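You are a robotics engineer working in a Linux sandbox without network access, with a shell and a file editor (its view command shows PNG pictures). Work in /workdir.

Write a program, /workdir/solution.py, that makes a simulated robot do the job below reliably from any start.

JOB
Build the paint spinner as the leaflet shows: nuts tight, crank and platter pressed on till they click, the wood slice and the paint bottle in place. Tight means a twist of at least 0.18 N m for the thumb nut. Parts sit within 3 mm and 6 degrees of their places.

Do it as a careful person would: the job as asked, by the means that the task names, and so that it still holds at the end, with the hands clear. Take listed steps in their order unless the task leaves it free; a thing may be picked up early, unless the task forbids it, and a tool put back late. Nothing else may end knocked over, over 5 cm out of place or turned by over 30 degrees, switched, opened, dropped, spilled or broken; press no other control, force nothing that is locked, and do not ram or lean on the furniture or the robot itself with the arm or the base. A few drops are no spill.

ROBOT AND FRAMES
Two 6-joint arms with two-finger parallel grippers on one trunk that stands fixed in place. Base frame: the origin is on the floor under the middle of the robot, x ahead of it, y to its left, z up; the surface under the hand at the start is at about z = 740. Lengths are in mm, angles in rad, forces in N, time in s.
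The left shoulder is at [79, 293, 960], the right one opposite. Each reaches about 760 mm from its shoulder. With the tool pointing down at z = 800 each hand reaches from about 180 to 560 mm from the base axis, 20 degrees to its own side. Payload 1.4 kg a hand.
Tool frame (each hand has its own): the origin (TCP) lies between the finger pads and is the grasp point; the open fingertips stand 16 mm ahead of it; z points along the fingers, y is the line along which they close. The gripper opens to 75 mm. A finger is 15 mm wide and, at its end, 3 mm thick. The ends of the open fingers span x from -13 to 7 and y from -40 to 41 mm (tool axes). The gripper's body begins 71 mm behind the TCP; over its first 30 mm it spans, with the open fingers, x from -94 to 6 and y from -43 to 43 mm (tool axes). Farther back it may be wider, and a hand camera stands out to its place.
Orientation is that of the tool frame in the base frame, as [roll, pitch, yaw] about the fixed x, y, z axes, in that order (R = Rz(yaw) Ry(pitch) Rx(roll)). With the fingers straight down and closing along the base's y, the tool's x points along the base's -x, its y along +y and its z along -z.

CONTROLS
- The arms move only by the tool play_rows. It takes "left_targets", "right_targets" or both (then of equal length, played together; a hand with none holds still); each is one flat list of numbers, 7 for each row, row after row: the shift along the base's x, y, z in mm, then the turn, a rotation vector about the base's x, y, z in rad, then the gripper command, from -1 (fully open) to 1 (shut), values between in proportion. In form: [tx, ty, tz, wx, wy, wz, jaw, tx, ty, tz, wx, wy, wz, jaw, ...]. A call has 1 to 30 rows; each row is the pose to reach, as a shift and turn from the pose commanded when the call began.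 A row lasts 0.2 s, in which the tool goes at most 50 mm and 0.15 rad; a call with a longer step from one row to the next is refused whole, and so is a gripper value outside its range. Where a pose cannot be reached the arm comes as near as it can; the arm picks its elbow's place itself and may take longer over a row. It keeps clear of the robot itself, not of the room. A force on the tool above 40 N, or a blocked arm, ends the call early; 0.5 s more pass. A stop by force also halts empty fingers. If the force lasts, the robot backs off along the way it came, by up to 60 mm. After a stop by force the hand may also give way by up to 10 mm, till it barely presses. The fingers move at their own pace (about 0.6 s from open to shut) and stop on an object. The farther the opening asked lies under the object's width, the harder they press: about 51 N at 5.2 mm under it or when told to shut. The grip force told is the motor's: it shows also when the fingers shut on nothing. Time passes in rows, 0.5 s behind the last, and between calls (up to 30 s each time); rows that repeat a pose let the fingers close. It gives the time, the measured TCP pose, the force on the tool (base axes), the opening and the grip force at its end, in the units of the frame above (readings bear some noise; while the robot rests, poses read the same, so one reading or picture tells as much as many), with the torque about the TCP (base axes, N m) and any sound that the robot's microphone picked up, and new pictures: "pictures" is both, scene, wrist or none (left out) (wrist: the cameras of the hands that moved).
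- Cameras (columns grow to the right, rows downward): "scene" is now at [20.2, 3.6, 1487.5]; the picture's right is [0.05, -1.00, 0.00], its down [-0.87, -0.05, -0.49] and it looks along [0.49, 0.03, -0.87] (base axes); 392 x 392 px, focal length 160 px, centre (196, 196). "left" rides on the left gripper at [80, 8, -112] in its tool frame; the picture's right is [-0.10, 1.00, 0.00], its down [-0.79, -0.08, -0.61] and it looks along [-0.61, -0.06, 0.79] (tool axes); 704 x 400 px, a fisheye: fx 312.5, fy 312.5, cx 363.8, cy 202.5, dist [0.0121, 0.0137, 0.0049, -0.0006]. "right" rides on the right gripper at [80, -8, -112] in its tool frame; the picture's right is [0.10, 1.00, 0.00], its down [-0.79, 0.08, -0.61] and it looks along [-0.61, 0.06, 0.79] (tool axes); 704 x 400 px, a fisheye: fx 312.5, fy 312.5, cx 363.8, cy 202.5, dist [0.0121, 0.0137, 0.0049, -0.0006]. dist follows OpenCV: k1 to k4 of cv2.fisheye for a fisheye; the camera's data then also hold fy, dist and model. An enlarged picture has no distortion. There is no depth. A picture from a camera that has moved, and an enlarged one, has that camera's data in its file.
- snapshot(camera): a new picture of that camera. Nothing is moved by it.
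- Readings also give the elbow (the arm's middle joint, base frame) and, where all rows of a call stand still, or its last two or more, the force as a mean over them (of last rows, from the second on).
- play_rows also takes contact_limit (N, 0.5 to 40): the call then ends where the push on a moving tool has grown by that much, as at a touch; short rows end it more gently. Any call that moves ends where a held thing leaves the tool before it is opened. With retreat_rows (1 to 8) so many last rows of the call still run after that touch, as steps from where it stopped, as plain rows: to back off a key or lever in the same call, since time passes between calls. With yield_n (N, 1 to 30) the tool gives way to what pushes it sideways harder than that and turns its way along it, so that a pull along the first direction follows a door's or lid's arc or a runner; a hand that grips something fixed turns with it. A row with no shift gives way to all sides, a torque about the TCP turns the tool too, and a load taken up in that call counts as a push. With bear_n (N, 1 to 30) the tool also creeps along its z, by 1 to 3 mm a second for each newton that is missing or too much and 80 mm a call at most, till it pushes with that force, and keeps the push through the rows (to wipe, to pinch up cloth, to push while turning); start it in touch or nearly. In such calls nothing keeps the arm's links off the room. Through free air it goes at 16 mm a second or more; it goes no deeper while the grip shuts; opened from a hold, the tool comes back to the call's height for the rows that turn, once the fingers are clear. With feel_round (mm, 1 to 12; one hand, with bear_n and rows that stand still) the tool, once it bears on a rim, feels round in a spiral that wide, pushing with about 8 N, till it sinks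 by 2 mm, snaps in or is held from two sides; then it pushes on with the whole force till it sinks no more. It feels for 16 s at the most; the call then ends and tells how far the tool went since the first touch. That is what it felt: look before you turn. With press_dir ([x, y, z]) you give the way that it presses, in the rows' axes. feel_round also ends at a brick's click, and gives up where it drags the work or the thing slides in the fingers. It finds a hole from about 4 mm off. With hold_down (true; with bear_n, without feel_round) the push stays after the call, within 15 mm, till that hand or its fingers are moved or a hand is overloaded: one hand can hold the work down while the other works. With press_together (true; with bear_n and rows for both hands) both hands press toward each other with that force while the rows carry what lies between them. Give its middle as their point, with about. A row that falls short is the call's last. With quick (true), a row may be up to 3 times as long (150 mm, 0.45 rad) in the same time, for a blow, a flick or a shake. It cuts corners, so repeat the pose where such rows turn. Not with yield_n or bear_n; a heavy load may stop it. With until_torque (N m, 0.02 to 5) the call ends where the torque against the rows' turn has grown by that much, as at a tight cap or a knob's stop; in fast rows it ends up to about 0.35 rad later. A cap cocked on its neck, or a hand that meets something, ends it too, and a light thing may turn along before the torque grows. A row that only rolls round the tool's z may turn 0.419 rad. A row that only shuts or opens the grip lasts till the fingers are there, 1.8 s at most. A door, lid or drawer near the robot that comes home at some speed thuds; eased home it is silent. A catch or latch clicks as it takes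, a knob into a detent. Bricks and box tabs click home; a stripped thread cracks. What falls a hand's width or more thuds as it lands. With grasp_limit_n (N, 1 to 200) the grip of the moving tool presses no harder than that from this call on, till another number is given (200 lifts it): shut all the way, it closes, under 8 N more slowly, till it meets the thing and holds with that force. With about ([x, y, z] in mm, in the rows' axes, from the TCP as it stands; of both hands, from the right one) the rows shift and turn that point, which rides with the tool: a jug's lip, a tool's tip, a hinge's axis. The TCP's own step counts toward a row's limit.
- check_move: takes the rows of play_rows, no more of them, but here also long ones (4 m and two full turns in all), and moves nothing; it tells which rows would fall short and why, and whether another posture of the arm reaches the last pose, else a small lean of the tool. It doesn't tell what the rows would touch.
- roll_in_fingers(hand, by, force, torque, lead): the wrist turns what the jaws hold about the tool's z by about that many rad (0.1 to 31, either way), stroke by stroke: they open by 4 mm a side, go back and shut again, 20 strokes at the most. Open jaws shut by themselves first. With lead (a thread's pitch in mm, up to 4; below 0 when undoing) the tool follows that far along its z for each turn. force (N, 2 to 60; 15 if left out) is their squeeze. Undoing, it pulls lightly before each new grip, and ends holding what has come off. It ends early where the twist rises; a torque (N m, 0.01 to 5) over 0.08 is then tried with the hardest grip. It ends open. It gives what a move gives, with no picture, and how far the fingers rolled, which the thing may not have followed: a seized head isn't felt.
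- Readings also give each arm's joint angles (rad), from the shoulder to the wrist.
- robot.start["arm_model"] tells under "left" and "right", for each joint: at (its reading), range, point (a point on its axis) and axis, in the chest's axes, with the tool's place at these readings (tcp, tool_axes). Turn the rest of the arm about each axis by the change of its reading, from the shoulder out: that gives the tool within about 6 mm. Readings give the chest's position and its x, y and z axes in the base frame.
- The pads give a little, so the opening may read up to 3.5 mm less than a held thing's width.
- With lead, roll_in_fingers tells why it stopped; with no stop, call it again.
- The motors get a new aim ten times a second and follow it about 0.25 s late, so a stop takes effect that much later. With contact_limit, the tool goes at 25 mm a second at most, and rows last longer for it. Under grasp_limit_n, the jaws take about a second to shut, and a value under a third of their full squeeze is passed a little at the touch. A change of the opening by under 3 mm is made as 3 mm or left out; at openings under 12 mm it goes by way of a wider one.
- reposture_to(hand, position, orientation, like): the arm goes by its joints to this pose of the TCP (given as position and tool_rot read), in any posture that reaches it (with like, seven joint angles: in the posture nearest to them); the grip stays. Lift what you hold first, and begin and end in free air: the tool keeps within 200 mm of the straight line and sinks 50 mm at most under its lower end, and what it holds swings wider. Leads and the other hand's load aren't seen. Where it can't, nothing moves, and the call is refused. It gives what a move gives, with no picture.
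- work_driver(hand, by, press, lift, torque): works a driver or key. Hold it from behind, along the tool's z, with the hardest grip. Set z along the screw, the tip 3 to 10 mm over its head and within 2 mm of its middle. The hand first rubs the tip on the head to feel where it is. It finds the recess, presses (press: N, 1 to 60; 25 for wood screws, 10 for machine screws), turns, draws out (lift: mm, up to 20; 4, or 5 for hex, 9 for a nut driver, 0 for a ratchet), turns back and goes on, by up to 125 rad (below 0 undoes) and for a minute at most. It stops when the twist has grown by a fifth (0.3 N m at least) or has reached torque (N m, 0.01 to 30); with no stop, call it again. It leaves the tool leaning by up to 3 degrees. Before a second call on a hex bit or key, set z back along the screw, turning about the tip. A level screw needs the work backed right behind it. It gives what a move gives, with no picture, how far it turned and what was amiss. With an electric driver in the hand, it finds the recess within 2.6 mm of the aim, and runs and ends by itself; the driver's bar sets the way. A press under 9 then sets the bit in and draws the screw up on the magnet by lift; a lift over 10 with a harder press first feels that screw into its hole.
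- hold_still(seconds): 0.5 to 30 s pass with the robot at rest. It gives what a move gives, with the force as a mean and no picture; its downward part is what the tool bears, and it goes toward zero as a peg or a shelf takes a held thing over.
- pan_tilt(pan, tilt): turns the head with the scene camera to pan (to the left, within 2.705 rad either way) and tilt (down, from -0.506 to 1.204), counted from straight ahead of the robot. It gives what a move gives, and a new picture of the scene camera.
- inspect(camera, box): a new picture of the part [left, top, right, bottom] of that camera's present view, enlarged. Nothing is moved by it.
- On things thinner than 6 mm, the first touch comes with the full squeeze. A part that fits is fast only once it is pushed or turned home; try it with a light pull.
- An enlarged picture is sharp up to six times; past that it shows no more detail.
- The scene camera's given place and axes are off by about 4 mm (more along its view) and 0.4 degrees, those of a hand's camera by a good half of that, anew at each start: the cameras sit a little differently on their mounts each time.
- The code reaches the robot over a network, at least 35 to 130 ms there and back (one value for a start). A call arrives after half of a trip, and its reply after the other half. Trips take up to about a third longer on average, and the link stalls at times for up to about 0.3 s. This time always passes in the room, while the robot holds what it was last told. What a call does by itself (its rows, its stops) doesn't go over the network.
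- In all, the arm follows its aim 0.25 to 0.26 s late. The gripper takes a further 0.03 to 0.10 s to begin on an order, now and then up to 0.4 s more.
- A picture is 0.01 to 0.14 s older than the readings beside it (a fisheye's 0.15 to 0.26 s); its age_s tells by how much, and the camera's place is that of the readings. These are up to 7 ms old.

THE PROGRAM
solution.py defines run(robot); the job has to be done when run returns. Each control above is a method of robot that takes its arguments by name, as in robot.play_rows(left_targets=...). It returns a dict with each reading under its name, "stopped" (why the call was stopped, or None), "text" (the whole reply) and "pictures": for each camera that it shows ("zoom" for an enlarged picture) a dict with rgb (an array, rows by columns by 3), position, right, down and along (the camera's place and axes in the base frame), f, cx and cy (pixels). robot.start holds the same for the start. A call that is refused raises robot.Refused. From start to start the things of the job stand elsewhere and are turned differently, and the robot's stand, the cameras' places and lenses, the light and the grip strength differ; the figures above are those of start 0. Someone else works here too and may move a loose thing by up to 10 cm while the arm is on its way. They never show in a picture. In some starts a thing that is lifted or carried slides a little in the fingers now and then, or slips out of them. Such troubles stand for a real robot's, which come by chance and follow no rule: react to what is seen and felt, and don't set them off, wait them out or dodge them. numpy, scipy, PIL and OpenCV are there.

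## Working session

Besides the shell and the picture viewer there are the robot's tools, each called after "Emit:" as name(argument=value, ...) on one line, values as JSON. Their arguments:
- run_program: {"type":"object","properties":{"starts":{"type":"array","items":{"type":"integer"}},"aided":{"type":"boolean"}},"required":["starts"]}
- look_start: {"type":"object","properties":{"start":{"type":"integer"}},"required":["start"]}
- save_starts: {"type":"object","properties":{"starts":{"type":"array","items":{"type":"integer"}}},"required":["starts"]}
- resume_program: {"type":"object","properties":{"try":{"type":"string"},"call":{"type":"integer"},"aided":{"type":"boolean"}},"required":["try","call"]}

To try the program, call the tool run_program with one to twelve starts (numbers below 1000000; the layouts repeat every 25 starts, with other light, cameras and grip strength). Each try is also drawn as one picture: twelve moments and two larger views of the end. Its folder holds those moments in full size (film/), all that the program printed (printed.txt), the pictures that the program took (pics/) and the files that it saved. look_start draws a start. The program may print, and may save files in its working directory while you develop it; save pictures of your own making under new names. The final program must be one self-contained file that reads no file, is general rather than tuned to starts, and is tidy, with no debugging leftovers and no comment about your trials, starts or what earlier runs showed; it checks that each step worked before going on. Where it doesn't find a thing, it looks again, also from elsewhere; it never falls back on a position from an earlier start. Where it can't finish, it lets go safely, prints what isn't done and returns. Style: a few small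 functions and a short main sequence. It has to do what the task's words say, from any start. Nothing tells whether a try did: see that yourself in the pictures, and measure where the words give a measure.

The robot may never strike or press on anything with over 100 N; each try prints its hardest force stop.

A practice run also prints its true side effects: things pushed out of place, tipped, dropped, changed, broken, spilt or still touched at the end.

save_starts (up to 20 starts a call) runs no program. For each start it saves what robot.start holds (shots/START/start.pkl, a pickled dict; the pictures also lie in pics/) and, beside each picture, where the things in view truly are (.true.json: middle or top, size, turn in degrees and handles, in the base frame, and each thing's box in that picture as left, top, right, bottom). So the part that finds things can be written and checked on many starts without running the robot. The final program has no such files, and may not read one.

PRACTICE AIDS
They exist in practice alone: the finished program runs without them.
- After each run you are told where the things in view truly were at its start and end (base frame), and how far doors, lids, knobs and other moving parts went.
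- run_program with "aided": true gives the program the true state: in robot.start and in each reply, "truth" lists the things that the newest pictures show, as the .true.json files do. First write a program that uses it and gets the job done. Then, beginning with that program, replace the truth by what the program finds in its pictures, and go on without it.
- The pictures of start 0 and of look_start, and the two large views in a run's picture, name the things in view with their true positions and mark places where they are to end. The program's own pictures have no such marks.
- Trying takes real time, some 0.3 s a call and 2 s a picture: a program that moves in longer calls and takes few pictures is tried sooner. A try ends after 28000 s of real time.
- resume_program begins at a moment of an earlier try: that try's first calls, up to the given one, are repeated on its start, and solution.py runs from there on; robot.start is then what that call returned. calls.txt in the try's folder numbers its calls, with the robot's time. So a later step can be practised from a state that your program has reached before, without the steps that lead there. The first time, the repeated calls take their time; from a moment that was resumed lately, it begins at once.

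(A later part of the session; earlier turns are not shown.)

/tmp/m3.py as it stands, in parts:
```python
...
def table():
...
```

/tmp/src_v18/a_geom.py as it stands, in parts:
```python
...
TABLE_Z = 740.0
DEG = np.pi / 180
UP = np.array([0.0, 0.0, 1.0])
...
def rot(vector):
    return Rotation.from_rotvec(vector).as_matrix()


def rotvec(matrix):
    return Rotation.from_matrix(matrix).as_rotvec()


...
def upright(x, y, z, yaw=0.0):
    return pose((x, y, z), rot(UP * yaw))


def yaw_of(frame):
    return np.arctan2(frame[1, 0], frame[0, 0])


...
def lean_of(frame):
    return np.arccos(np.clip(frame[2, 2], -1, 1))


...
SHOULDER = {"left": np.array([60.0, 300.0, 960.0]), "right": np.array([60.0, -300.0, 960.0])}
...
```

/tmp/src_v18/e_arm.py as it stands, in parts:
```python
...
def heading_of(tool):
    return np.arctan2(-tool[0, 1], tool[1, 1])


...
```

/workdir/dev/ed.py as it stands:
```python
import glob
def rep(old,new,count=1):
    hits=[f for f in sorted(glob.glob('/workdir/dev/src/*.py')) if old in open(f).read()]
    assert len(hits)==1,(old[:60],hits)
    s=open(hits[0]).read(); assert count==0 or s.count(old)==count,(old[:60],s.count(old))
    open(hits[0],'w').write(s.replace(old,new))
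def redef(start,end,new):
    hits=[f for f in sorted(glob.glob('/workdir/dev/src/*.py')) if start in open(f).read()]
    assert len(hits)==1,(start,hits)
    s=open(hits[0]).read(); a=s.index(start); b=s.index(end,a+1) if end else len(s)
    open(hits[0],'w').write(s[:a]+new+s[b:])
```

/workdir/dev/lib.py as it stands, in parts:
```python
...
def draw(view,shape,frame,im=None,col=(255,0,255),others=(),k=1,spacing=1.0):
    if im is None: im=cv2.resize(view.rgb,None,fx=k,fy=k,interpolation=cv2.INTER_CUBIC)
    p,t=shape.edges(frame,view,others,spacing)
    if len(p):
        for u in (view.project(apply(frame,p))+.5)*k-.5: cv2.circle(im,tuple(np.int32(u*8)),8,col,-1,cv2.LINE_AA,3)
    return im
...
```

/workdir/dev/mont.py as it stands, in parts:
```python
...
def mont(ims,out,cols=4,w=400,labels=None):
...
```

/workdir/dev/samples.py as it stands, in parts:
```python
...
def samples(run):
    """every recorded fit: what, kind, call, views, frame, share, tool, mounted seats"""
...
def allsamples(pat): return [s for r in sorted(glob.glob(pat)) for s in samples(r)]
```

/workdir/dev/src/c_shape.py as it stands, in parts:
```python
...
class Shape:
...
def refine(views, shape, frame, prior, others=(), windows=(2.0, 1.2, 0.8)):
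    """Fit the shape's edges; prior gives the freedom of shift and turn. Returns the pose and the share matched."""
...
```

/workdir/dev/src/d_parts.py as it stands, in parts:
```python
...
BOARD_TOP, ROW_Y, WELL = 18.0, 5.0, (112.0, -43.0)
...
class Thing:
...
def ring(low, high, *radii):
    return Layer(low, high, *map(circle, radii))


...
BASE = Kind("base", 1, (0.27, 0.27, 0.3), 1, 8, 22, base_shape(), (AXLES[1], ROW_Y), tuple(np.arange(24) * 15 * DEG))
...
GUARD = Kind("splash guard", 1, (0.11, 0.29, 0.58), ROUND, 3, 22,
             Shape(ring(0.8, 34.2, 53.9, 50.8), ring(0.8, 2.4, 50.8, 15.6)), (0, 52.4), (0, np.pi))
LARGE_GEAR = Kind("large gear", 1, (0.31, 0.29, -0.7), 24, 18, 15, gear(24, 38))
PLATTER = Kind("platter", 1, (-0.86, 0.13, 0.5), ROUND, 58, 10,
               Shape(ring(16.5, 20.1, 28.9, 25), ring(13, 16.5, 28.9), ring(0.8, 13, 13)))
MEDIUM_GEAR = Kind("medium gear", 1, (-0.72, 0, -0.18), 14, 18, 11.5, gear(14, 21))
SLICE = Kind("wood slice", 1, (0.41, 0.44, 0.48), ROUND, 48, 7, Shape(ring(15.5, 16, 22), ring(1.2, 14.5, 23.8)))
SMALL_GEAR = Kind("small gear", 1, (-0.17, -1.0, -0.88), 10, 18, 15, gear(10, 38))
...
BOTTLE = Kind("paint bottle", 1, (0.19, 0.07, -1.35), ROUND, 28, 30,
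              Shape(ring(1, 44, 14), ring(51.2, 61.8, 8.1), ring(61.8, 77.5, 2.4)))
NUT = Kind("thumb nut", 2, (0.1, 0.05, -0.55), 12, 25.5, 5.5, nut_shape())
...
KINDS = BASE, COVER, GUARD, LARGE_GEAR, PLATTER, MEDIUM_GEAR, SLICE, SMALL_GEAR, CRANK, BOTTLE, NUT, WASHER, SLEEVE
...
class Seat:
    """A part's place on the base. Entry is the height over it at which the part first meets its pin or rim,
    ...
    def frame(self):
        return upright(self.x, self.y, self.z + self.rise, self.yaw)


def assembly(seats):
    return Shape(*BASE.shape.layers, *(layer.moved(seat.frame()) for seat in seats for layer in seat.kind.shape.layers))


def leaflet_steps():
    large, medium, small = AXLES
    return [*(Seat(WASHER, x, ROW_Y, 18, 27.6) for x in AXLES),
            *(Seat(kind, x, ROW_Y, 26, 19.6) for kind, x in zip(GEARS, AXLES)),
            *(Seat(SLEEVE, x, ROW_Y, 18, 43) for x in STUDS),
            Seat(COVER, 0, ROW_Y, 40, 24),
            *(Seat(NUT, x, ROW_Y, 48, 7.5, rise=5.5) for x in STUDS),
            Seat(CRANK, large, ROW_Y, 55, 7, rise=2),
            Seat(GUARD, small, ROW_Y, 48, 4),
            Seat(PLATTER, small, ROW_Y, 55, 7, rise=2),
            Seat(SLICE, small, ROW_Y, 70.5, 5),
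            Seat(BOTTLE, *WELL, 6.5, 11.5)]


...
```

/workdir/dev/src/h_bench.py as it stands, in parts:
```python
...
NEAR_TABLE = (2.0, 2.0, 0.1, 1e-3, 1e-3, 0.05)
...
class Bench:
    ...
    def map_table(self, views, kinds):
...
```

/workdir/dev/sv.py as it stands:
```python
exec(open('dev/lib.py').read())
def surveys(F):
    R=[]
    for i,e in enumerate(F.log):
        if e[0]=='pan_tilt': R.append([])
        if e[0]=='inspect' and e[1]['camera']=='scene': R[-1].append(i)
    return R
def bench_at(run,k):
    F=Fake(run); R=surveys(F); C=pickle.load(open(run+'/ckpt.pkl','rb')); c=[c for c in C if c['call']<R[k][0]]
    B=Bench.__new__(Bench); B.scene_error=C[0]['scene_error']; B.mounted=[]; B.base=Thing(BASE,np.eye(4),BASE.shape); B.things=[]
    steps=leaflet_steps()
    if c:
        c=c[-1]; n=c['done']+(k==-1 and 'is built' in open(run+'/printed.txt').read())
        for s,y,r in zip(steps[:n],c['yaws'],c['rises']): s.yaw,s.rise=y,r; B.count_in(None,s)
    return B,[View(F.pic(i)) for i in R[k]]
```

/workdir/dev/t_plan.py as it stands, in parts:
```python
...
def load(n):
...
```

View /tmp/o.png

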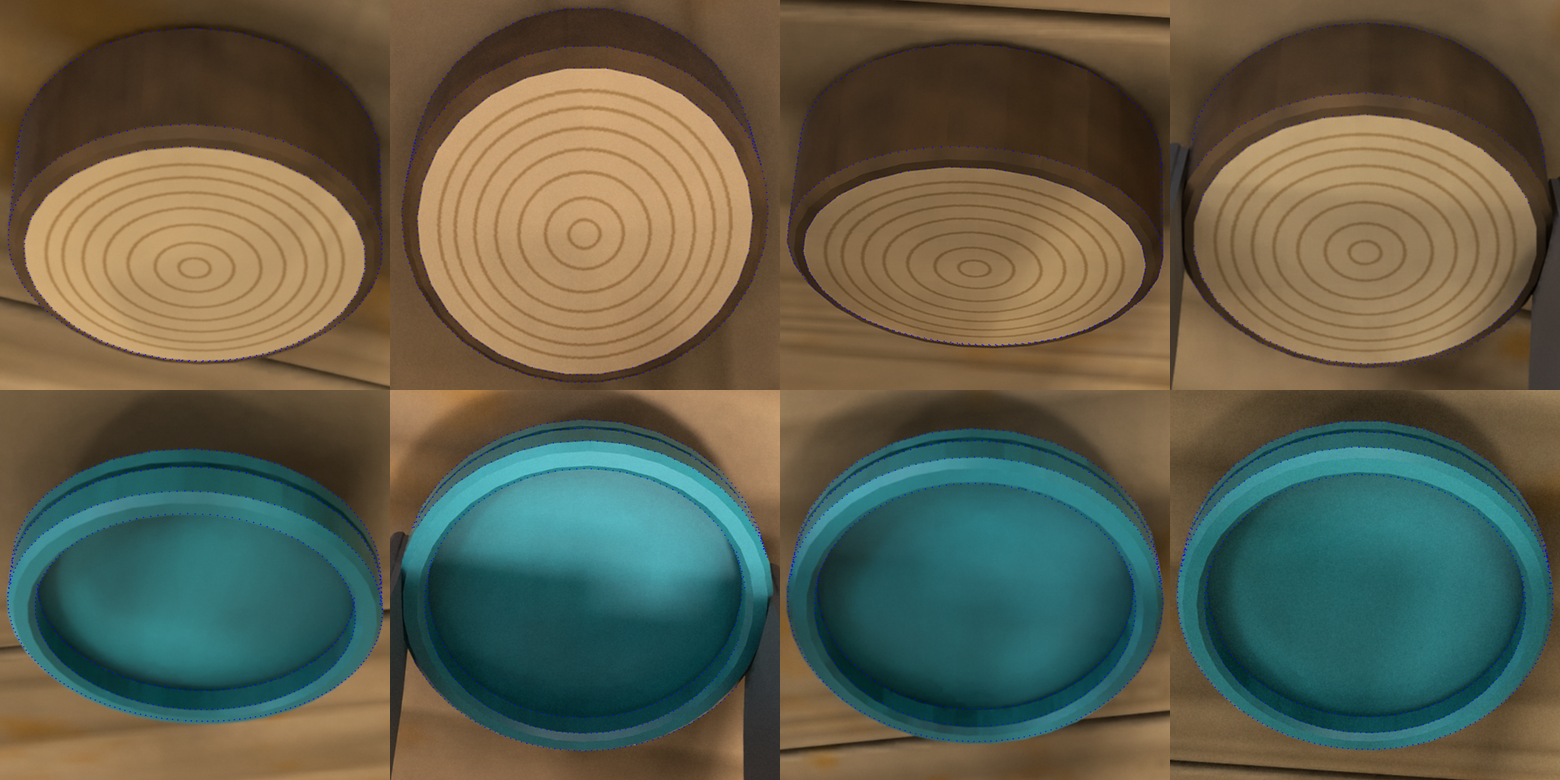

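```bash
cd /workdir; cat > /tmp/e.py <<'E'
exec(open('/workdir/dev/ed.py').read())
rep("Shape(ring(0.8, 34.2, 53.9, 50.8), ring(0.8, 2.4, 50.8, 15.6))","Shape(ring(1, 34.6, 54, 50.8), ring(0.8, 2.6, 50.8, 15.6))")
rep("Shape(ring(16.5, 20.1, 28.9, 25), ring(13, 16.5, 28.9), ring(0.8, 13, 13))","Shape(ring(16.5, 20.5, 28.9, 24.8), ring(13.5, 16.5, 28.9), ring(0.8, 13.5, 13))")
rep("Shape(ring(15.5, 16, 22), ring(1.2, 14.5, 23.8))","Shape(ring(15.6, 16.1, 21.9), ring(0.8, 14.9, 24))")
rep("Shape(ring(1, 44, 14), ring(51.2, 61.8, 8.1), ring(61.8, 77.5, 2.4))","Shape(ring(1.1, 43.7, 14.1), ring(51.6, 61.8, 8.1), ring(61.8, 77.5, 1.6))")
rep("Seat(BOTTLE, *WELL, 6.5, 11.5)","Seat(BOTTLE, *WELL, 6, 12)")
E
python3 /tmp/e.py; cat > /tmp/a.py <<'E'
exec(open('dev/samples.py').read())
import collections
S=allsamples('runs/018*'); R=collections.defaultdict(list)
HARD=(2,2,1e-3,1e-4,1e-4,.05); FREE=(2,2,2,.03,.03,.05)
for s in S:
    k=s['kind']
    if s['what']!='see' or k not in (GUARD,PLATTER,SLICE,BOTTLE) or s['share']<.5: continue
    V,T,g=s['make']()
    if not g: continue
    f=s['frame']; f=upright(*f[:2,3],TABLE_Z,yaw_of(f))
    a,sa=refine(V[1:],k.shape,f,HARD,(),(1,.8,.6,.6)); b,sb=refine(V[1:],k.shape,a,FREE,(),(.8,.6,.6,.6))
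    H=rot(-UP*heading_of(T)); R[k.name].append(np.r_[H@(b-a)[:3,3],H@rotvec(b[:3,:3]@a[:3,:3].T)/DEG,sa,sb])
for k,v in R.items(): print('%14s'%k,len(v),np.median(v,0),np.std(v,0))
E
python3 /tmp/a.py
cat > /tmp/b.py <<'E'
exec(open('dev/samples.py').read())
import collections
# consistency of the base's fit at the seat, over the looks of one step
for run in sorted(glob.glob('runs/018*')):
  S=list(samples(run)); steps=leaflet_steps(); R=collections.defaultdict(list)
  for s in S:
    if s['kind'] is not BASE: continue
    m=s['mounted']()
    if len(m)<11 or len(m)>14: continue
    same=[q for q in S if q['call']==s['call'] and q['what']=='grasp']
    if not same: continue
    V,T,g=s['make'](); others=[Thing(None,q['frame'],q['kind'].shape) for q in same]; seat=steps[len(m)]; sh=assembly(m)
    P=lambda f:(f@seat.frame())[:3,3]
    a,sa=refine(V,sh,s['frame'],NEAR_TABLE,others); b,sb=refine(V,sh,a,(2,2,2,.02,.02,.05),others,(1,.8,.6))
    H=rot(-UP*heading_of(T)); R[seat.kind.name].append(np.r_[H@(P(a)-P(s['frame'])),H@(P(b)-P(a)),lean_of(b)/DEG,s['share'],sa,sb])
  for k,v in R.items(): print(run[-3:],'%12s'%k,len(v),np.median(v,0),np.std(v,0)[:6],flush=True)
E
python3 /tmp/b.py
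```

```text
  splash guard 6 [-0.46 -0.08  0.65 -0.27 -0.06 -0.79  0.45  0.65] [0.39 0.37 0.74 0.46 0.2  0.54 0.13 0.05]
       platter 7 [ 0.22 -0.07 -0.11 -0.22 -0.15 -0.02  0.81  0.88] [0.41 0.19 0.23 0.45 0.17 0.55 0.08 0.04]
    wood slice 6 [-0.18  0.    0.11  0.03  0.13  0.05  0.83  0.87] [0.21 0.04 0.19 0.18 0.16 0.42 0.03 0.03]
  paint bottle 5 [-0.05 -0.08 -0.02 -0.16  0.19  0.46  0.66  0.73] [0.41 0.1  0.26 0.11 0.06 1.35 0.05 0.02]
100        crank 14 [ 0.05  0.01  0.01  0.03 -0.01 -0.04  0.1   0.61  0.63  0.68] [0.07 0.02 0.02 0.06 0.01 0.03]
100 splash guard 2 [-0.14 -0.05  0.13  0.01 -0.03  0.09  0.29  0.52  0.65  0.68] [0.01 0.06 0.08 0.01 0.   0.03]
100      platter 4 [-0.01  0.01 -0.4   0.02 -0.01 -0.11  0.36  0.55  0.58  0.62] [0.4  0.06 0.8  0.29 0.02 0.37]
100   wood slice 11 [-0.02  0.   -0.39  0.02  0.02 -0.1   0.4   0.53  0.53  0.59] [0.06 0.02 0.06 0.05 0.02 0.04]
103        crank 5 [ 0.    0.   -0.05  0.   -0.   -0.01  0.24  0.68  0.69  0.73] [0.02 0.01 0.07 0.01 0.01 0.02]
103 splash guard 7 [-0.    0.    0.01  0.01 -0.01  0.    0.59  0.62  0.7   0.74] [0.02 0.01 0.04 0.01 0.01 0.01]
103      platter 2 [ 0.02 -0.03 -0.29  0.02  0.   -0.02  0.17  0.71  0.75  0.79] [0.01 0.01 0.1  0.01 0.   0.  ]
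103   wood slice 3 [ 0.02 -0.02 -0.36  0.02  0.01 -0.05  0.18  0.71  0.73  0.77] [0.01 0.01 0.1  0.   0.01 0.03]
106        crank 4 [ 0.02  0.02 -0.    0.    0.   -0.01  0.24  0.66  0.68  0.72] [0.04 0.02 0.03 0.01 0.   0.01]
106 splash guard 2 [ 0.04 -0.06  0.06  0.02 -0.02  0.03  0.23  0.45  0.59  0.62] [0.04 0.04 0.06 0.04 0.01 0.06]
106      platter 7 [ 0.04  0.03 -0.29  0.01  0.   -0.05  0.63  0.69  0.71  0.77] [0.01 0.01 0.03 0.   0.01 0.01]
106   wood slice 3 [ 0.03 -0.   -0.23  0.04 -0.01 -0.03  0.09  0.6   0.65  0.7 ] [0.05 0.01 0.02 0.03 0.01 0.02]
110        crank 3 [-0.01  0.03 -0.   -0.04  0.04  0.05  0.45  0.62  0.63  0.69] [0.   0.04 0.08 0.02 0.02 0.02]
110 splash guard 3 [ 0.   -0.   -0.02 -0.01  0.02  0.01  0.39  0.64  0.67  0.71] [0.01 0.05 0.02 0.01 0.01 0.01]
110      platter 11 [ 0.04 -0.03 -0.27  0.03  0.01 -0.04  0.61  0.64  0.67  0.74] [0.03 0.06 0.08 0.01 0.01 0.02]
110   wood slice 2 [-0.04 -0.01 -0.24 -0.    0.01 -0.04  0.18  0.64  0.65  0.73] [0.04 0.04 0.02 0.04 0.02 0.04]
112        crank 46 [ 0.01  0.01 -0.01 -0.01 -0.    0.    0.42  0.61  0.63  0.67] [0.1  0.02 0.05 0.03 0.01 0.04]
112 splash guard 3 [-0.   -0.02  0.04 -0.01 -0.    0.03  0.04  0.61  0.67  0.72] [0.01 0.02 0.08 0.01 0.   0.01]
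112      platter 4 [ 0.08 -0.02 -0.18  0.01 -0.01 -0.01  0.21  0.61  0.64  0.72] [0.02 0.01 0.04 0.01 0.01 0.01]
112   wood slice 2 [-0.    0.02 -0.12 -0.01  0.   -0.01  0.25  0.64  0.64  0.7 ] [0.   0.02 0.05 0.01 0.   0.01]
115        crank 10 [ 0.    0.02 -0.01  0.    0.   -0.02  0.33  0.6   0.61  0.66] [0.02 0.03 0.04 0.01 0.02 0.03]
115 splash guard 8 [ 0.    0.02  0.01  0.01 -0.    0.01  0.05  0.55  0.62  0.66] [0.05 0.02 0.05 0.02 0.01 0.02]
115      platter 9 [ 0.07 -0.03 -0.34  0.01 -0.02 -0.06  0.69  0.6   0.6   0.68] [0.03 0.03 0.1  0.01 0.01 0.01]
115   wood slice 3 [ 0.04  0.   -0.14 -0.01  0.   -0.03  0.7   0.61  0.61  0.67] [0.01 0.01 0.05 0.01 0.01 0.02]
```

```bash
cd /workdir; for r in 103 106 110 112 115; do echo == $r; awk '/CARRY (platter|splash|cover).*True/{p=1} /SEATED/{p=0} p' runs/018_start$r/notes.txt | grep -E "CARRY|hover|sink|circled" | awk '{if($2=="hover"){h=$0}else{if(h)print h; h=""; print}}' | cut -c1-100 | sed 's/  */ /g' | head -48; done | head -190
```

```text
== 103
 500 CARRY cover right 0.00 True [ 379.5 -447.8] [433.1 -11.8] 1.70
 525 hover [-0.5 0.1 7.7] [ 0.4 -0.2 0.3]
 526 sink [-0.2 -0.2 22.9] [2.6, 2.4, 5.1]
 527 sink [-0.1 0.1 21.8] [0.2, -0.2, 6.1]
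 529 circled [ 0.3 1.5 21.1] [1.3, 1.7, 3.4]
 538 hover [ 0.7 -0.8 3.1] [-0.9 0. 0.1]
 539 sink [-0.4 -0.2 21.2] [-0.9, -0.1, 6.1]
 540 sink [-0.9 1. 21.1] [1.1, 2.1, 8.3]
 542 circled [ 0.4 0.4 20.1] [1.7, 2.2, 3.1]
 557 hover [-0.1 0.1 8. ] [-0.1 0.3 0.1]
 558 sink [-0.2 1. 21.4] [2.1, 1.7, 3.2]
 559 sink [-0.4 1.1 16.6] [-0.4, 0.2, 3.7]
 560 sink [-0.3 1.7 8.4] [-3.1, -1.8, 1.4]
 561 sink [0.4 1.5 7.8] [-2.0, -1.4, 5.8]
 563 circled [0.9 1.6 9.6] [2.5, 2.4, 3.0]
 583 hover [-1. -0.7 6. ] [-0.1 0.4 0. ]
 584 sink [-0.7 1.3 20.8] [-1.5, -1.2, 1.0]
 585 sink [-0. 2. 19.] [0.3, 1.8, 6.1]
 587 circled [-0.8 2.7 11.9] [1.9, 3.2, -0.1]
 588 sink [-1.3 2.9 5. ] [-0.6, -0.5, 1.2]
 589 sink [-1.3 2.8 -0.5] [-0.5, -0.1, 3.1]
1019 CARRY splash guard right 30.00 True [ 659. -272.6] [428.8 -58.3] 6.54
1046 hover [-1.1 -0.6 4.6] [0.1 0.3 0.1]
1047 sink [3.2 2.3 2.6] [-0.9, -1.1, 3.3]
1048 sink [4.7 3.1 2.4] [-0.7, -0.9, 6.0]
1050 circled [5.8 3.9 2.7] [-1.4, -1.9, 3.5]
1061 hover [0. 1.4 4.3] [0.3 0.2 0.9]
1062 sink [3.4 2.7 2.9] [-2.2, 0.1, 4.0]
1063 sink [4.7 3.7 2.4] [-1.6, 0.0, 5.0]
1065 circled [4.1 3.2 2.7] [-2.2, -3.3, 3.8]
1079 hover [ 0.3 -0.1 7. ] [ 0.1 -0.1 0.2]
1080 sink [-0.5 -0. 2.7] [-2.0, -1.1, 2.5]
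1081 sink [-0.2 0.3 1.3] [-2.1, -1.1, 7.7]
1087 CARRY platter right 0.00 True [ 518.1 -296.2] [428.9 -58.3] 2.15
1110 hover [0.6 1.3 8.1] [-0. -0. 0.4]
1111 sink [1. 0.5 2.6] [-0.7, 0.2, -0.1]
1112 sink [ 1.2 0.8 -2.2] [1.5, 1.8, 5.1]
== 106
 408 CARRY cover left 0.00 True [ 240.4 -117.4] [431.5 82.2] 2.20
 438 hover [-0. -0.1 6.9] [ 0. -0. 0.1]
 439 sink [ 0.3 0.9 17.8] [-1.0, 1.2, 0.8]
 440 sink [-0.6 0.4 4.8] [0.3, 0.1, 0.1]
 441 sink [-0.4 0.2 -0.5] [-1.2, 1.1, 4.8]
 903 CARRY splash guard right 10.00 True [ 523. -157.6] [421.1 36.2] 2.37
 928 hover [-1.1 0.1 6.8] [-0.3 0.2 -0.4]
 929 sink [ 0.1 0.1 -0.1] [1.0, 0.4, 2.7]
 935 CARRY platter right 0.00 True [ 231.1 -392.5] [421.3 36.4] 2.84
 959 hover [0.3 0.3 7.2] [0.3 0.5 0.2]
 960 sink [-0. -0.9 6.1] [0.2, 1.8, 4.2]
 961 sink [ 0.2 -1. 5.5] [0.4, 2.9, 7.3]
 963 circled [2.2 1.7 6.4] [-1.2, -0.5, 2.2]
 972 hover [0.7 0.5 7.3] [ 0. -0.1 0.3]
 973 sink [-0.6 -0.2 6.1] [0.5, -0.2, 5.3]
 974 sink [-0.4 -0.2 5.4] [0.6, 1.2, 7.5]
 976 circled [1.5 1.4 6.5] [1.5, 2.3, 3.2]
 992 hover [-0.8 0.5 5.1] [0.1 0.1 0.4]
 993 sink [ 0.3 -0.6 -1. ] [0.1, 0.0, 1.5]
== 110
 363 CARRY cover left 0.00 True [282.3 -36.9] [446.8 29.7] 1.79
 388 hover [0.4 0.5 5.1] [-0.6 -0.3 -0.1]
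 389 sink [ 1.5 -1.7 23.5] [2.3, -2.2, 1.8]
 390 sink [ 1.2 -1.2 22.6] [-1.3, 0.7, 4.6]
 392 circled [ 1.1 -0.5 23.7] [3.2, -1.7, 2.3]
 402 hover [ 1.1 -0. 6.3] [ 0.5 -0.2 0. ]
 403 sink [ 0. -0.8 23.1] [-0.9, 1.2, 2.1]
 404 sink [ 0.1 -0.9 22.6] [-0.1, -0.3, 4.9]
 406 circled [ 0.5 -2.2 22.9] [3.0, -1.7, 2.7]
 415 hover [-1.2 -0.6 5.6] [-0.5 -0.1 0.3]
 416 sink [-0.2 0.3 23.1] [2.8, -0.9, 4.6]
 417 sink [ 0.4 0.8 21. ] [2.4, 0.0, 6.7]
 418 sink [ 0.4 0.8 20.8] [0.4, -2.0, 6.6]
 420 circled [ 1.9 -0.5 21.8] [4.8, -3.3, 2.9]
 430 hover [-0.6 0.3 5.5] [-0.2 -0.4 0.2]
 431 sink [ 0.2 0.3 22.3] [1.3, -1.1, 5.3]
 432 sink [-0. 0.2 21.5] [1.8, -1.0, 6.4]
 434 circled [ 1.2 -0.9 22.7] [3.7, -2.7, 2.4]
 448 hover [ 1. -0.1 6.8] [ 0.1 0. -0.1]
 449 sink [ 0.9 0.2 21.9] [3.6, -3.2, 5.1]
 450 sink [ 1.2 0.7 20. ] [2.8, -3.2, 6.1]
 452 circled [ 2.2 -0.4 21. ] [4.6, -4.4, 2.8]
 483 CARRY cover left 10.00 True [268.4 43. ] [447.4 29.4] 2.21
 508 hover [-0.3 0.5 7.9] [ 0.4 -0.1 -0. ]
 509 sink [ 0.6 -1. 23.3] [0.9, 0.5, 3.4]
 510 sink [ 0.3 -1.3 22.8] [1.4, -0.7, 8.9]
 512 circled [ 1.7 -2. 23.4] [0.9, -1.6, 2.5]
 521 hover [ 1. -0.5 6.8] [ 0.2 0. -0.2]
 522 sink [ 0.4 -0.5 19. ] [0.3, -0.9, -0.1]
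 523 sink [ 0. -0.4 6.3] [-0.3, 0.1, -0.2]
 524 sink [ 0.4 -1.6 -0.5] [0.1, -0.6, 3.8]
 964 CARRY splash guard right 10.00 True [ 601.7 -326.9] [446.6 -18.7] 2.68
 993 hover [0.1 0.1 7. ] [0.1 0. 0.2]
 994 sink [ 0.8 -0.2 -0.5] [0.1, -1.0, -0.2]
1000 CARRY platter right 10.00 True [ 460.5 -400.1] [446.2 -18.3] 2.33
1028 hover [-1. 0. 5.4] [-0. 0.1 -0.3]
1029 sink [0.4 0.7 5.4] [2.5, 1.7, 5.9]
1030 sink [0.2 0.8 5. ] [1.8, 1.9, 6.6]
1032 circled [0.1 1.9 5.9] [2.5, 1.1, 2.3]
1041 hover [-0.6 -1.3 6.7] [ 0.2 0.2 -0.2]
1042 sink [ 1.3 -0.1 5.9] [2.2, 0.3, 4.7]
1043 sink [ 1.1 -0.1 5.5] [2.7, 1.0, 7.4]
1045 circled [1.3 0.7 6.2] [2.5, 1.8, 3.5]
1054 hover [0.5 0.9 7.3] [ 0.1 -0.4 0.3]
1055 sink [0.5 0.1 5.6] [1.0, 0.9, 5.0]
1056 sink [0.3 0.2 5.1] [3.4, 1.5, 7.6]
1058 circled [1. 2. 6.4] [2.8, 2.9, 3.8]
1067 hover [ 0.5 -0.7 7.9] [ 0.2 0. -0.2]
== 112
 365 CARRY cover right 0.00 True [342.6 -68.4] [468. -38.3] 1.96
 392 hover [ 1.1 -0.5 5.1] [-0.9 -0.7 0.1]
 393 sink [ 0.7 0.1 22.9] [4.1, 3.5, 3.5]
 394 sink [ 1.2 -0.2 22.1] [2.0, 2.4, 6.0]
 396 circled [ 0.1 1.5 22.9] [2.0, 2.3, 2.5]
 405 hover [-0.4 0.3 7.6] [ 0.2 0.2 -0.1]
 406 sink [-1.1 -0.7 15.9] [-1.9, -2.2, -0.8]
 407 sink [-1.2 -0.4 0.8] [-1.6, -0.2, -0.4]
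1299 CARRY splash guard right 10.00 True [ 502.8 -375.3] [477.9 -84.7] 2.38
1328 hover [ 0.7 -0.9 2.9] [-0.2 -0.3 -0.2]
1329 sink [-0.5 0.4 1.9] [1.5, -0.9, 5.1]
1330 sink [-0.2 0.3 1.6] [1.8, 0.5, 6.1]
1332 circled [ 1.1 1.2 -1. ] [3.8, 2.2, 2.2]
1364 CARRY platter right 10.00 True [ 503.7 -299.9] [478. -85.] 2.34
1386 hover [-0. -1. 7.5] [-0. -0.4 0.1]
1387 sink [0.1 0.3 6.1] [-0.2, 0.5, 2.2]
1388 sink [0.2 0.2 5.4] [0.0, 1.1, 6.5]
1390 circled [2.1 1. 6.5] [2.5, -0.3, 3.3]
1399 hover [0. 0.7 5.2] [0.1 0.1 0.4]
1400 sink [0.7 0.4 0. ] [0.2, -0.8, 1.1]
== 115
 375 CARRY cover left 0.00 True [440.8 508.1] [432.6 180.2] 2.19
 398 hover [-0. 1.1 6.8] [ 0. -0.2 0.1]
 399 sink [-0.7 -0.2 18. ] [0.8, 0.4, 0.8]
 400 sink [-1.2 -0.1 5.1] [-0.5, 0.0, 0.1]
 401 sink [-1.3 -0.4 -1. ] [0.6, 0.1, 6.0]
 857 CARRY splash guard right 20.00 True [546.1 -90. ] [433. 135.1] 4.31
 894 hover [-4.2 4.2 4. ] [ 0.1 0.2 -0.3]
 897 sink [-0. 1.1 3.4] [-2.9, -2.8, 0.6]
 898 sink [0.8 1. 2.8] [-2.0, -1.7, 3.0]
 900 circled [0.6 1.9 3.1] [1.4, 1.3, 3.1]
 918 hover [-6.5 5.3 5.8] [ 0.1 -0.2 0. ]
 920 sink [-1.9 -2.7 3.3] [-1.3, -3.0, -0.6]
 921 sink [-1.2 -0.3 2. ] [1.3, 1.8, 3.9]
 923 circled [-2.2 0.1 -0.2] [2.6, 2.1, 2.2]
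 929 CARRY platter left 10.00 True [412.7 -48.8] [433.4 134.7] 2.32
 955 hover [0.8 0.2 6.9] [0. 0. 0.4]
 956 sink [0.4 0.7 5.6] [-0.2, -1.2, 3.5]
 957 sink [0.5 0.7 5.1] [-0.5, -0.5, 7.1]
 959 circled [1.2 0.3 5.9] [1.9, -1.2, 5.3]
 977 hover [1.8 1.3 7.4] [ 0. -0.3 0.6]
 980 sink [ 0.3 -0.2 5.8] [0.4, 0.5, 4.2]
 981 sink [ 0.7 -0. 5.2] [1.4, -1.1, 7.9]
 983 circled [1.4 0.6 6.1] [1.9, 0.3, 4.0]
 999 hover [-0.5 1.1 6.1] [0.1 0.1 0.3]
1000 sink [-0. 0.3 -0.3] [0.1, -0.3, 0.7]
```

```bash
cd /workdir; ls shots | tr '\n' ' '; grep -h CARRY runs/01[2-8]*/notes.txt | awk '{for(i=1;i<=NF;i++) if($i=="left"||$i=="right") if($(i+1)>35) print}' | cut -c1-110; cat > /tmp/a.py <<'E'
exec(open('dev/t_plan.py').read().split("if __name__")[0])
import collections
D=collections.defaultdict(list)
for n in range(25):
    T=[]
    for f in glob.glob(f'shots/{n}/pics/*.true.json'):
        for t in json.load(open(f))['things']:
            if not any(t['centre']==u['centre'] for u in T): T.append(t)
    for t in T: D[t['name']].append((round(min(np.linalg.norm(np.array(t['centre'][:2])-s[:2]) for s in SHOULDER.values())),n))
for k,v in D.items(): print(k,len(v),sorted(v)[::-1][:7],sorted(v)[:2])
st=pickle.load(open('shots/0/start.pkl','rb')); print([j['range'] for j in st['arm_model']['left']['joints']] if 'joints' in st['arm_model']['left'] else st['arm_model']['left'])
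E
python3 /tmp/a.py
```

```text
0 1 10 11 12 13 14 15 16 17 18 19 2 20 21 22 23 24 3 4 5 6 7 8 9   40 CARRY base right 39.00 False [625.4 -23.5] [435.4  -3.5] 3.19
 164 CARRY washer left 47.00 False [708.1 351.6] [480. 450.] 10.95
 239 CARRY large gear left 39.00 False [669.1 268.8] [480. 450.] 9.03
 436 CARRY sleeve left 39.00 False [664.  191.1] [ 400. -210.] 9.66
 188 CARRY large gear left 47.00 False [698.5 286.1] [460. 330.] 9.95
 312 CARRY sleeve left 39.00 False [645.6  68.9] [ 440. -180.] 9.75
 362 CARRY sleeve left 39.00 False [660.6  56.8] [ 300. -240.] 10.03
 133 CARRY washer right 39.00 False [590.9 -12.1] [ 480. -180.] 9.73
 936 CARRY splash guard right 39.00 False [ 678.6 -369.9] [ 600. -330.] 9.64
 328 CARRY sleeve left 39.00 True [658.7 157.2] [ 480.7 -159.6] 10.00
1338 CARRY platter right 39.00 False [ 660.3 -136.7] [ 500. -300.] 9.85
 218 CARRY medium gear left 39.00 False [640.8  97.3] [500. 420.] 9.46
spinner base 25 [(632, 3), (574, 17), (541, 12), (530, 0), (528, 4), (526, 8), (516, 24)] [(446, 18), (447, 19)]
thick washer 75 [(701, 8), (660, 14), (657, 3), (652, 17), (624, 16), (614, 0), (607, 10)] [(228, 1), (235, 16)]
large gear 25 [(657, 17), (642, 6), (616, 3), (587, 23), (545, 4), (528, 18), (527, 20)] [(222, 16), (337, 5)]
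medium gear 25 [(675, 4), (668, 14), (616, 15), (606, 21), (592, 18), (589, 13), (541, 8)] [(253, 9), (254, 5)]
small gear 25 [(691, 8), (672, 11), (657, 22), (614, 24), (607, 19), (603, 15), (585, 20)] [(233, 10), (235, 7)]
spacer sleeve 46 [(647, 9), (628, 7), (625, 24), (625, 24), (622, 16), (619, 3), (617, 8)] [(151, 5), (211, 6)]
gear cover 25 [(489, 17), (475, 3), (430, 12), (428, 4), (421, 8), (406, 6), (397, 24)] [(276, 23), (300, 13)]
splash guard 25 [(640, 22), (620, 10), (598, 3), (589, 23), (579, 14), (577, 4), (564, 8)] [(270, 24), (361, 11)]
bare wood slice 25 [(701, 17), (626, 24), (609, 7), (606, 4), (569, 6), (567, 16), (522, 3)] [(245, 18), (260, 13)]
paint dropper bottle 25 [(609, 23), (605, 11), (580, 9), (554, 18), (549, 12), (518, 10), (487, 22)] [(287, 14), (325, 0)]
thumb nut 49 [(599, 16), (584, 3), (572, 13), (538, 3), (524, 11), (515, 17), (493, 11)] [(203, 5), (217, 24)]
crank 25 [(647, 14), (572, 24), (557, 2), (554, 11), (503, 0), (434, 21), (424, 8)] [(215, 5), (257, 1)]
platter 5 [(621, 12), (613, 18), (581, 17), (412, 10), (343, 5)] [(343, 5), (412, 10)]
{'at': [0.34156, 0.32132, 0.0, 1.52071, 1.28753, 1.55928, 0.34296], 'range': [[-2.58309, 3.01942], [-1.53589, 2.05949], [0.0, 0.0], [0.03491, 3.05433], [-1.53589, 1.53589], [0.03491, 3.10669], [-2.05949, 2.05949]], 'point': [[60.0, 300.0, -40.9], [78.8, 293.3, 0.0], [78.8, 293.3, 0.0], [157.4, 265.3, 250.5], [394.9, 180.9, 242.6], [433.0, 167.4, 169.1], [396.1, 180.1, 133.3]], 'axis': [[0.0, 0.0, -1.0], [0.335, 0.9422, 0.0], [0.0, 0.0, 0.0], [0.335, 0.9422, 0.0], [0.335, 0.9422, 0.0], [0.9421, -0.335, 0.012], [-0.0074, 0.0149, 0.9999]], 'slides': [False, False, False, False, False, False, False], 'tcp': [353.0, 178.1, 2.0], 'tool_axes': [[-1.0, -0.0013, -0.0074], [-0.0012, 0.9999, -0.0149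], [0.0074, -0.0149, -0.9999]]}
```

```bash
cd /workdir; for r in runs/018*; do echo $r $(grep -c "NO FIX" $r/notes.txt) $(grep -c " fix " $r/notes.txt) $(grep " fix " $r/notes.txt | sed 's/.*((\([0-9]*\)).*/\1/' | sort -n | head -5 | tr '\n' ' '); done; grep -h TEXT runs/018*/notes.txt | cut -c12-140 | sed 's/[0-9.]\+/#/g' | sort | uniq -c | sort -rn | head -20; grep -h SETBACK runs/018*/notes.txt | cut -c6- | sort | uniq -c; python3 - <<'E'
import pickle,collections
L,_=pickle.load(open('/workdir/runs/018_start103/log.pkl','rb'))
T=collections.defaultdict(lambda:[0,0,0]); last=0
for a,b in zip(L[1:],L[2:]):
    k=b[0]; T[k][0]+=1; T[k][1]+=b[3]-a[3]
    if 'time_s' in b[2]: T[k][2]+=b[2]['time_s']-last; last=b[2]['time_s']
for k,v in T.items(): print(k,v[0],round(v[1]),round(v[2]))
E
```

```text
runs/018_start100 0 145 75 82 106 124 129
runs/018_start103 0 173 14 38 43 43 47
runs/018_start106 0 156 98 148 151 157 159
runs/018_start107 0 102 52 59 64 192 197
runs/018_start109 0 102 78 98 173 183 186
runs/018_start110 0 166 53 60 85 94 103
runs/018_start112 4 206 45 70 71 81 121
runs/018_start115 0 161 45 54 56 145 145
     12  heard: snap
      9  stopped in row # (left hand): the torque grew by the amount asked; the commanded pose is now the measured one
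      8  stopped in row # (right hand): the torque grew by the amount asked; the commanded pose is now the measured one
      1  stopped in row # (left hand): the held thing left the tool; the commanded pose is now the measured one
      7 SETBACK no crank is to be seen
      1 SETBACK no thumb nut is to be seen
      1 SETBACK stopped in row 5 (left hand): the held thing left the tool; the commanded pose is now the measured one
     12 SETBACK the base is not to be seen
      1 SETBACK the cover does not go onto its seat
      1 SETBACK the cover is not where it was
      5 SETBACK the crank does not go onto its seat
      1 SETBACK the crank is not where it was
      1 SETBACK the washer is not where it was
      1 SETBACK the wood slice does not go onto its seat
play_rows 633 3051 1839
pan_tilt 4 8 4
inspect 213 781 0
hold_still 193 424 308
snapshot 173 284 0
```

```bash
cd /workdir; grep -n -B12 -A6 "no thumb nut" runs/018*/notes.txt | cut -c1-150; grep -H "survey" runs/018_start11[02]/notes.txt
```

```text
runs/018_start112/notes.txt-431- 566   stroke 24.00 [0.7 0.5 0.6] [-1.3, -0.2, 1.7] [-0.1  0.4 -0.4]
runs/018_start112/notes.txt-432- 568   TEXT stopped in row 19 (left hand): the torque grew by the amount asked; the commanded pose is now the measured
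runs/018_start112/notes.txt-433- 569   turn 1.72 [-0.2 -0.2  0.4] [-0.3  0.8  2. ] [2.5, -2.2, -0.5]
runs/018_start112/notes.txt-434- 570   turn 3.44 [-0.4 -0.3  1. ] [0.  0.8 2.2] [1.5, -1.3, -0.2]
runs/018_start112/notes.txt-435- 571   turn 5.16 [-0.3 -0.4  2.6] [1.1 1.7 3.3] [1.4, -1.3, -0.8]
runs/018_start112/notes.txt-436- 572   turn 6.88 [-0.2 -0.4  3.8] [-0.7 -2.   3.6] [0.5, -1.1, -0.7]
runs/018_start112/notes.txt-437- 573   turn 8.59 [-0.4 -0.5  5.7] [-0.2 -0.4  3.6] [2.1, -1.2, -0.1]
runs/018_start112/notes.txt-438- 573   stroked True 23.20 [ 0.1 -1.4 67.4] [-1.1 -0.8 -0.7] [2.1, -1.2, -0.1] [-0.2 -0.4  3.6]
runs/018_start112/notes.txt-439- 578   fix 578 ((335), 339) [ 7.   6.  -1.7] [ 1.3 -0.8  1.7]
runs/018_start112/notes.txt-440- 579   see base [0.9 0.6 0. ] -0.59 0.69
runs/018_start112/notes.txt-441- 579  SEATED thumb nut [-0.2 -0.1 -0.3] 0.29 -10.12 0.84
runs/018_start112/notes.txt-442- 581 CHECKPOINT 10 resume call 581
runs/018_start112/notes.txt:443: 581 SETBACK no thumb nut is to be seen
runs/018_start112/notes.txt-444- 581 RETRY 2
runs/018_start112/notes.txt-445- 595 survey 8 [466.8 -36.5] -85.31
runs/018_start112/notes.txt-446- 595 CARRY thumb nut right 0.00 True [ 333.3 -195.4] [ 481.7 -157.7] 1.27
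runs/018_start112/notes.txt-447- 598   fix 598 ((272), 275) [ 5.1 -1.2  0.5] [ 0.9 -0.5 -3. ]
runs/018_start112/notes.txt-448- 599   see thumb nut [0.1 0.3 0. ] -0.45 0.86
runs/018_start112/notes.txt-449- 600   settle [ 1.4 -0.2  0.6] [-0.2  0.3  0.2] [1.2 0.7 2.3] [ 0.3 -0.3 -0. ]
runs/018_start110/notes.txt:  58 survey 18 [442.2  29.5] -89.92
runs/018_start110/notes.txt: 478 survey 10 [442.2  29.5] -89.88
runs/018_start112/notes.txt:  54 survey 17 [521.6 -13.9] -83.05
runs/018_start112/notes.txt: 100 survey 17 [462.5 -39. ] -83.30
runs/018_start112/notes.txt: 595 survey 8 [466.8 -36.5] -85.31
runs/018_start112/notes.txt: 886 survey 7 [468.5 -37.2] -84.90
runs/018_start112/notes.txt: 999 survey 7 [468.5 -37.2] -84.91
runs/018_start112/notes.txt:1118 survey 7 [468.6 -37.3] -84.91
runs/018_start112/notes.txt:1228 survey 7 [468.6 -37.2] -84.91
runs/018_start112/notes.txt:1498 survey 2 [468.8 -36.6] -84.82
```

```bash
cd /workdir; cat > /tmp/a.py <<'E'
exec(open('dev/sv.py').read())
ims=[]
for run,k in (('runs/018_start112',0),('runs/018_start112',1),('runs/018_start112',2)):
    B,V=bench_at(run,k); B.map_table(V,KINDS[1:])
    im=np.uint8(np.clip(B.table.rgb,0,255))
    for t in B.things:
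        if t.kind: im=draw(B.table.view,t.shape,t.frame,im,spacing=3)
    print(k,len(B.things),[(t.frame[:2,3].round()) for t in B.things if t.kind is NUT])
    ims.append(im[100:600,400:1000][::-1,::-1])
mont(ims,'/tmp/o.png',3,520,['0','1','2'])
E
python3 /tmp/a.py
```

```text
0 18 [array([ 421., -241.]), array([ 334., -195.])]
1 17 [array([ 421., -241.])]
2 17 [array([ 421., -241.])]
```

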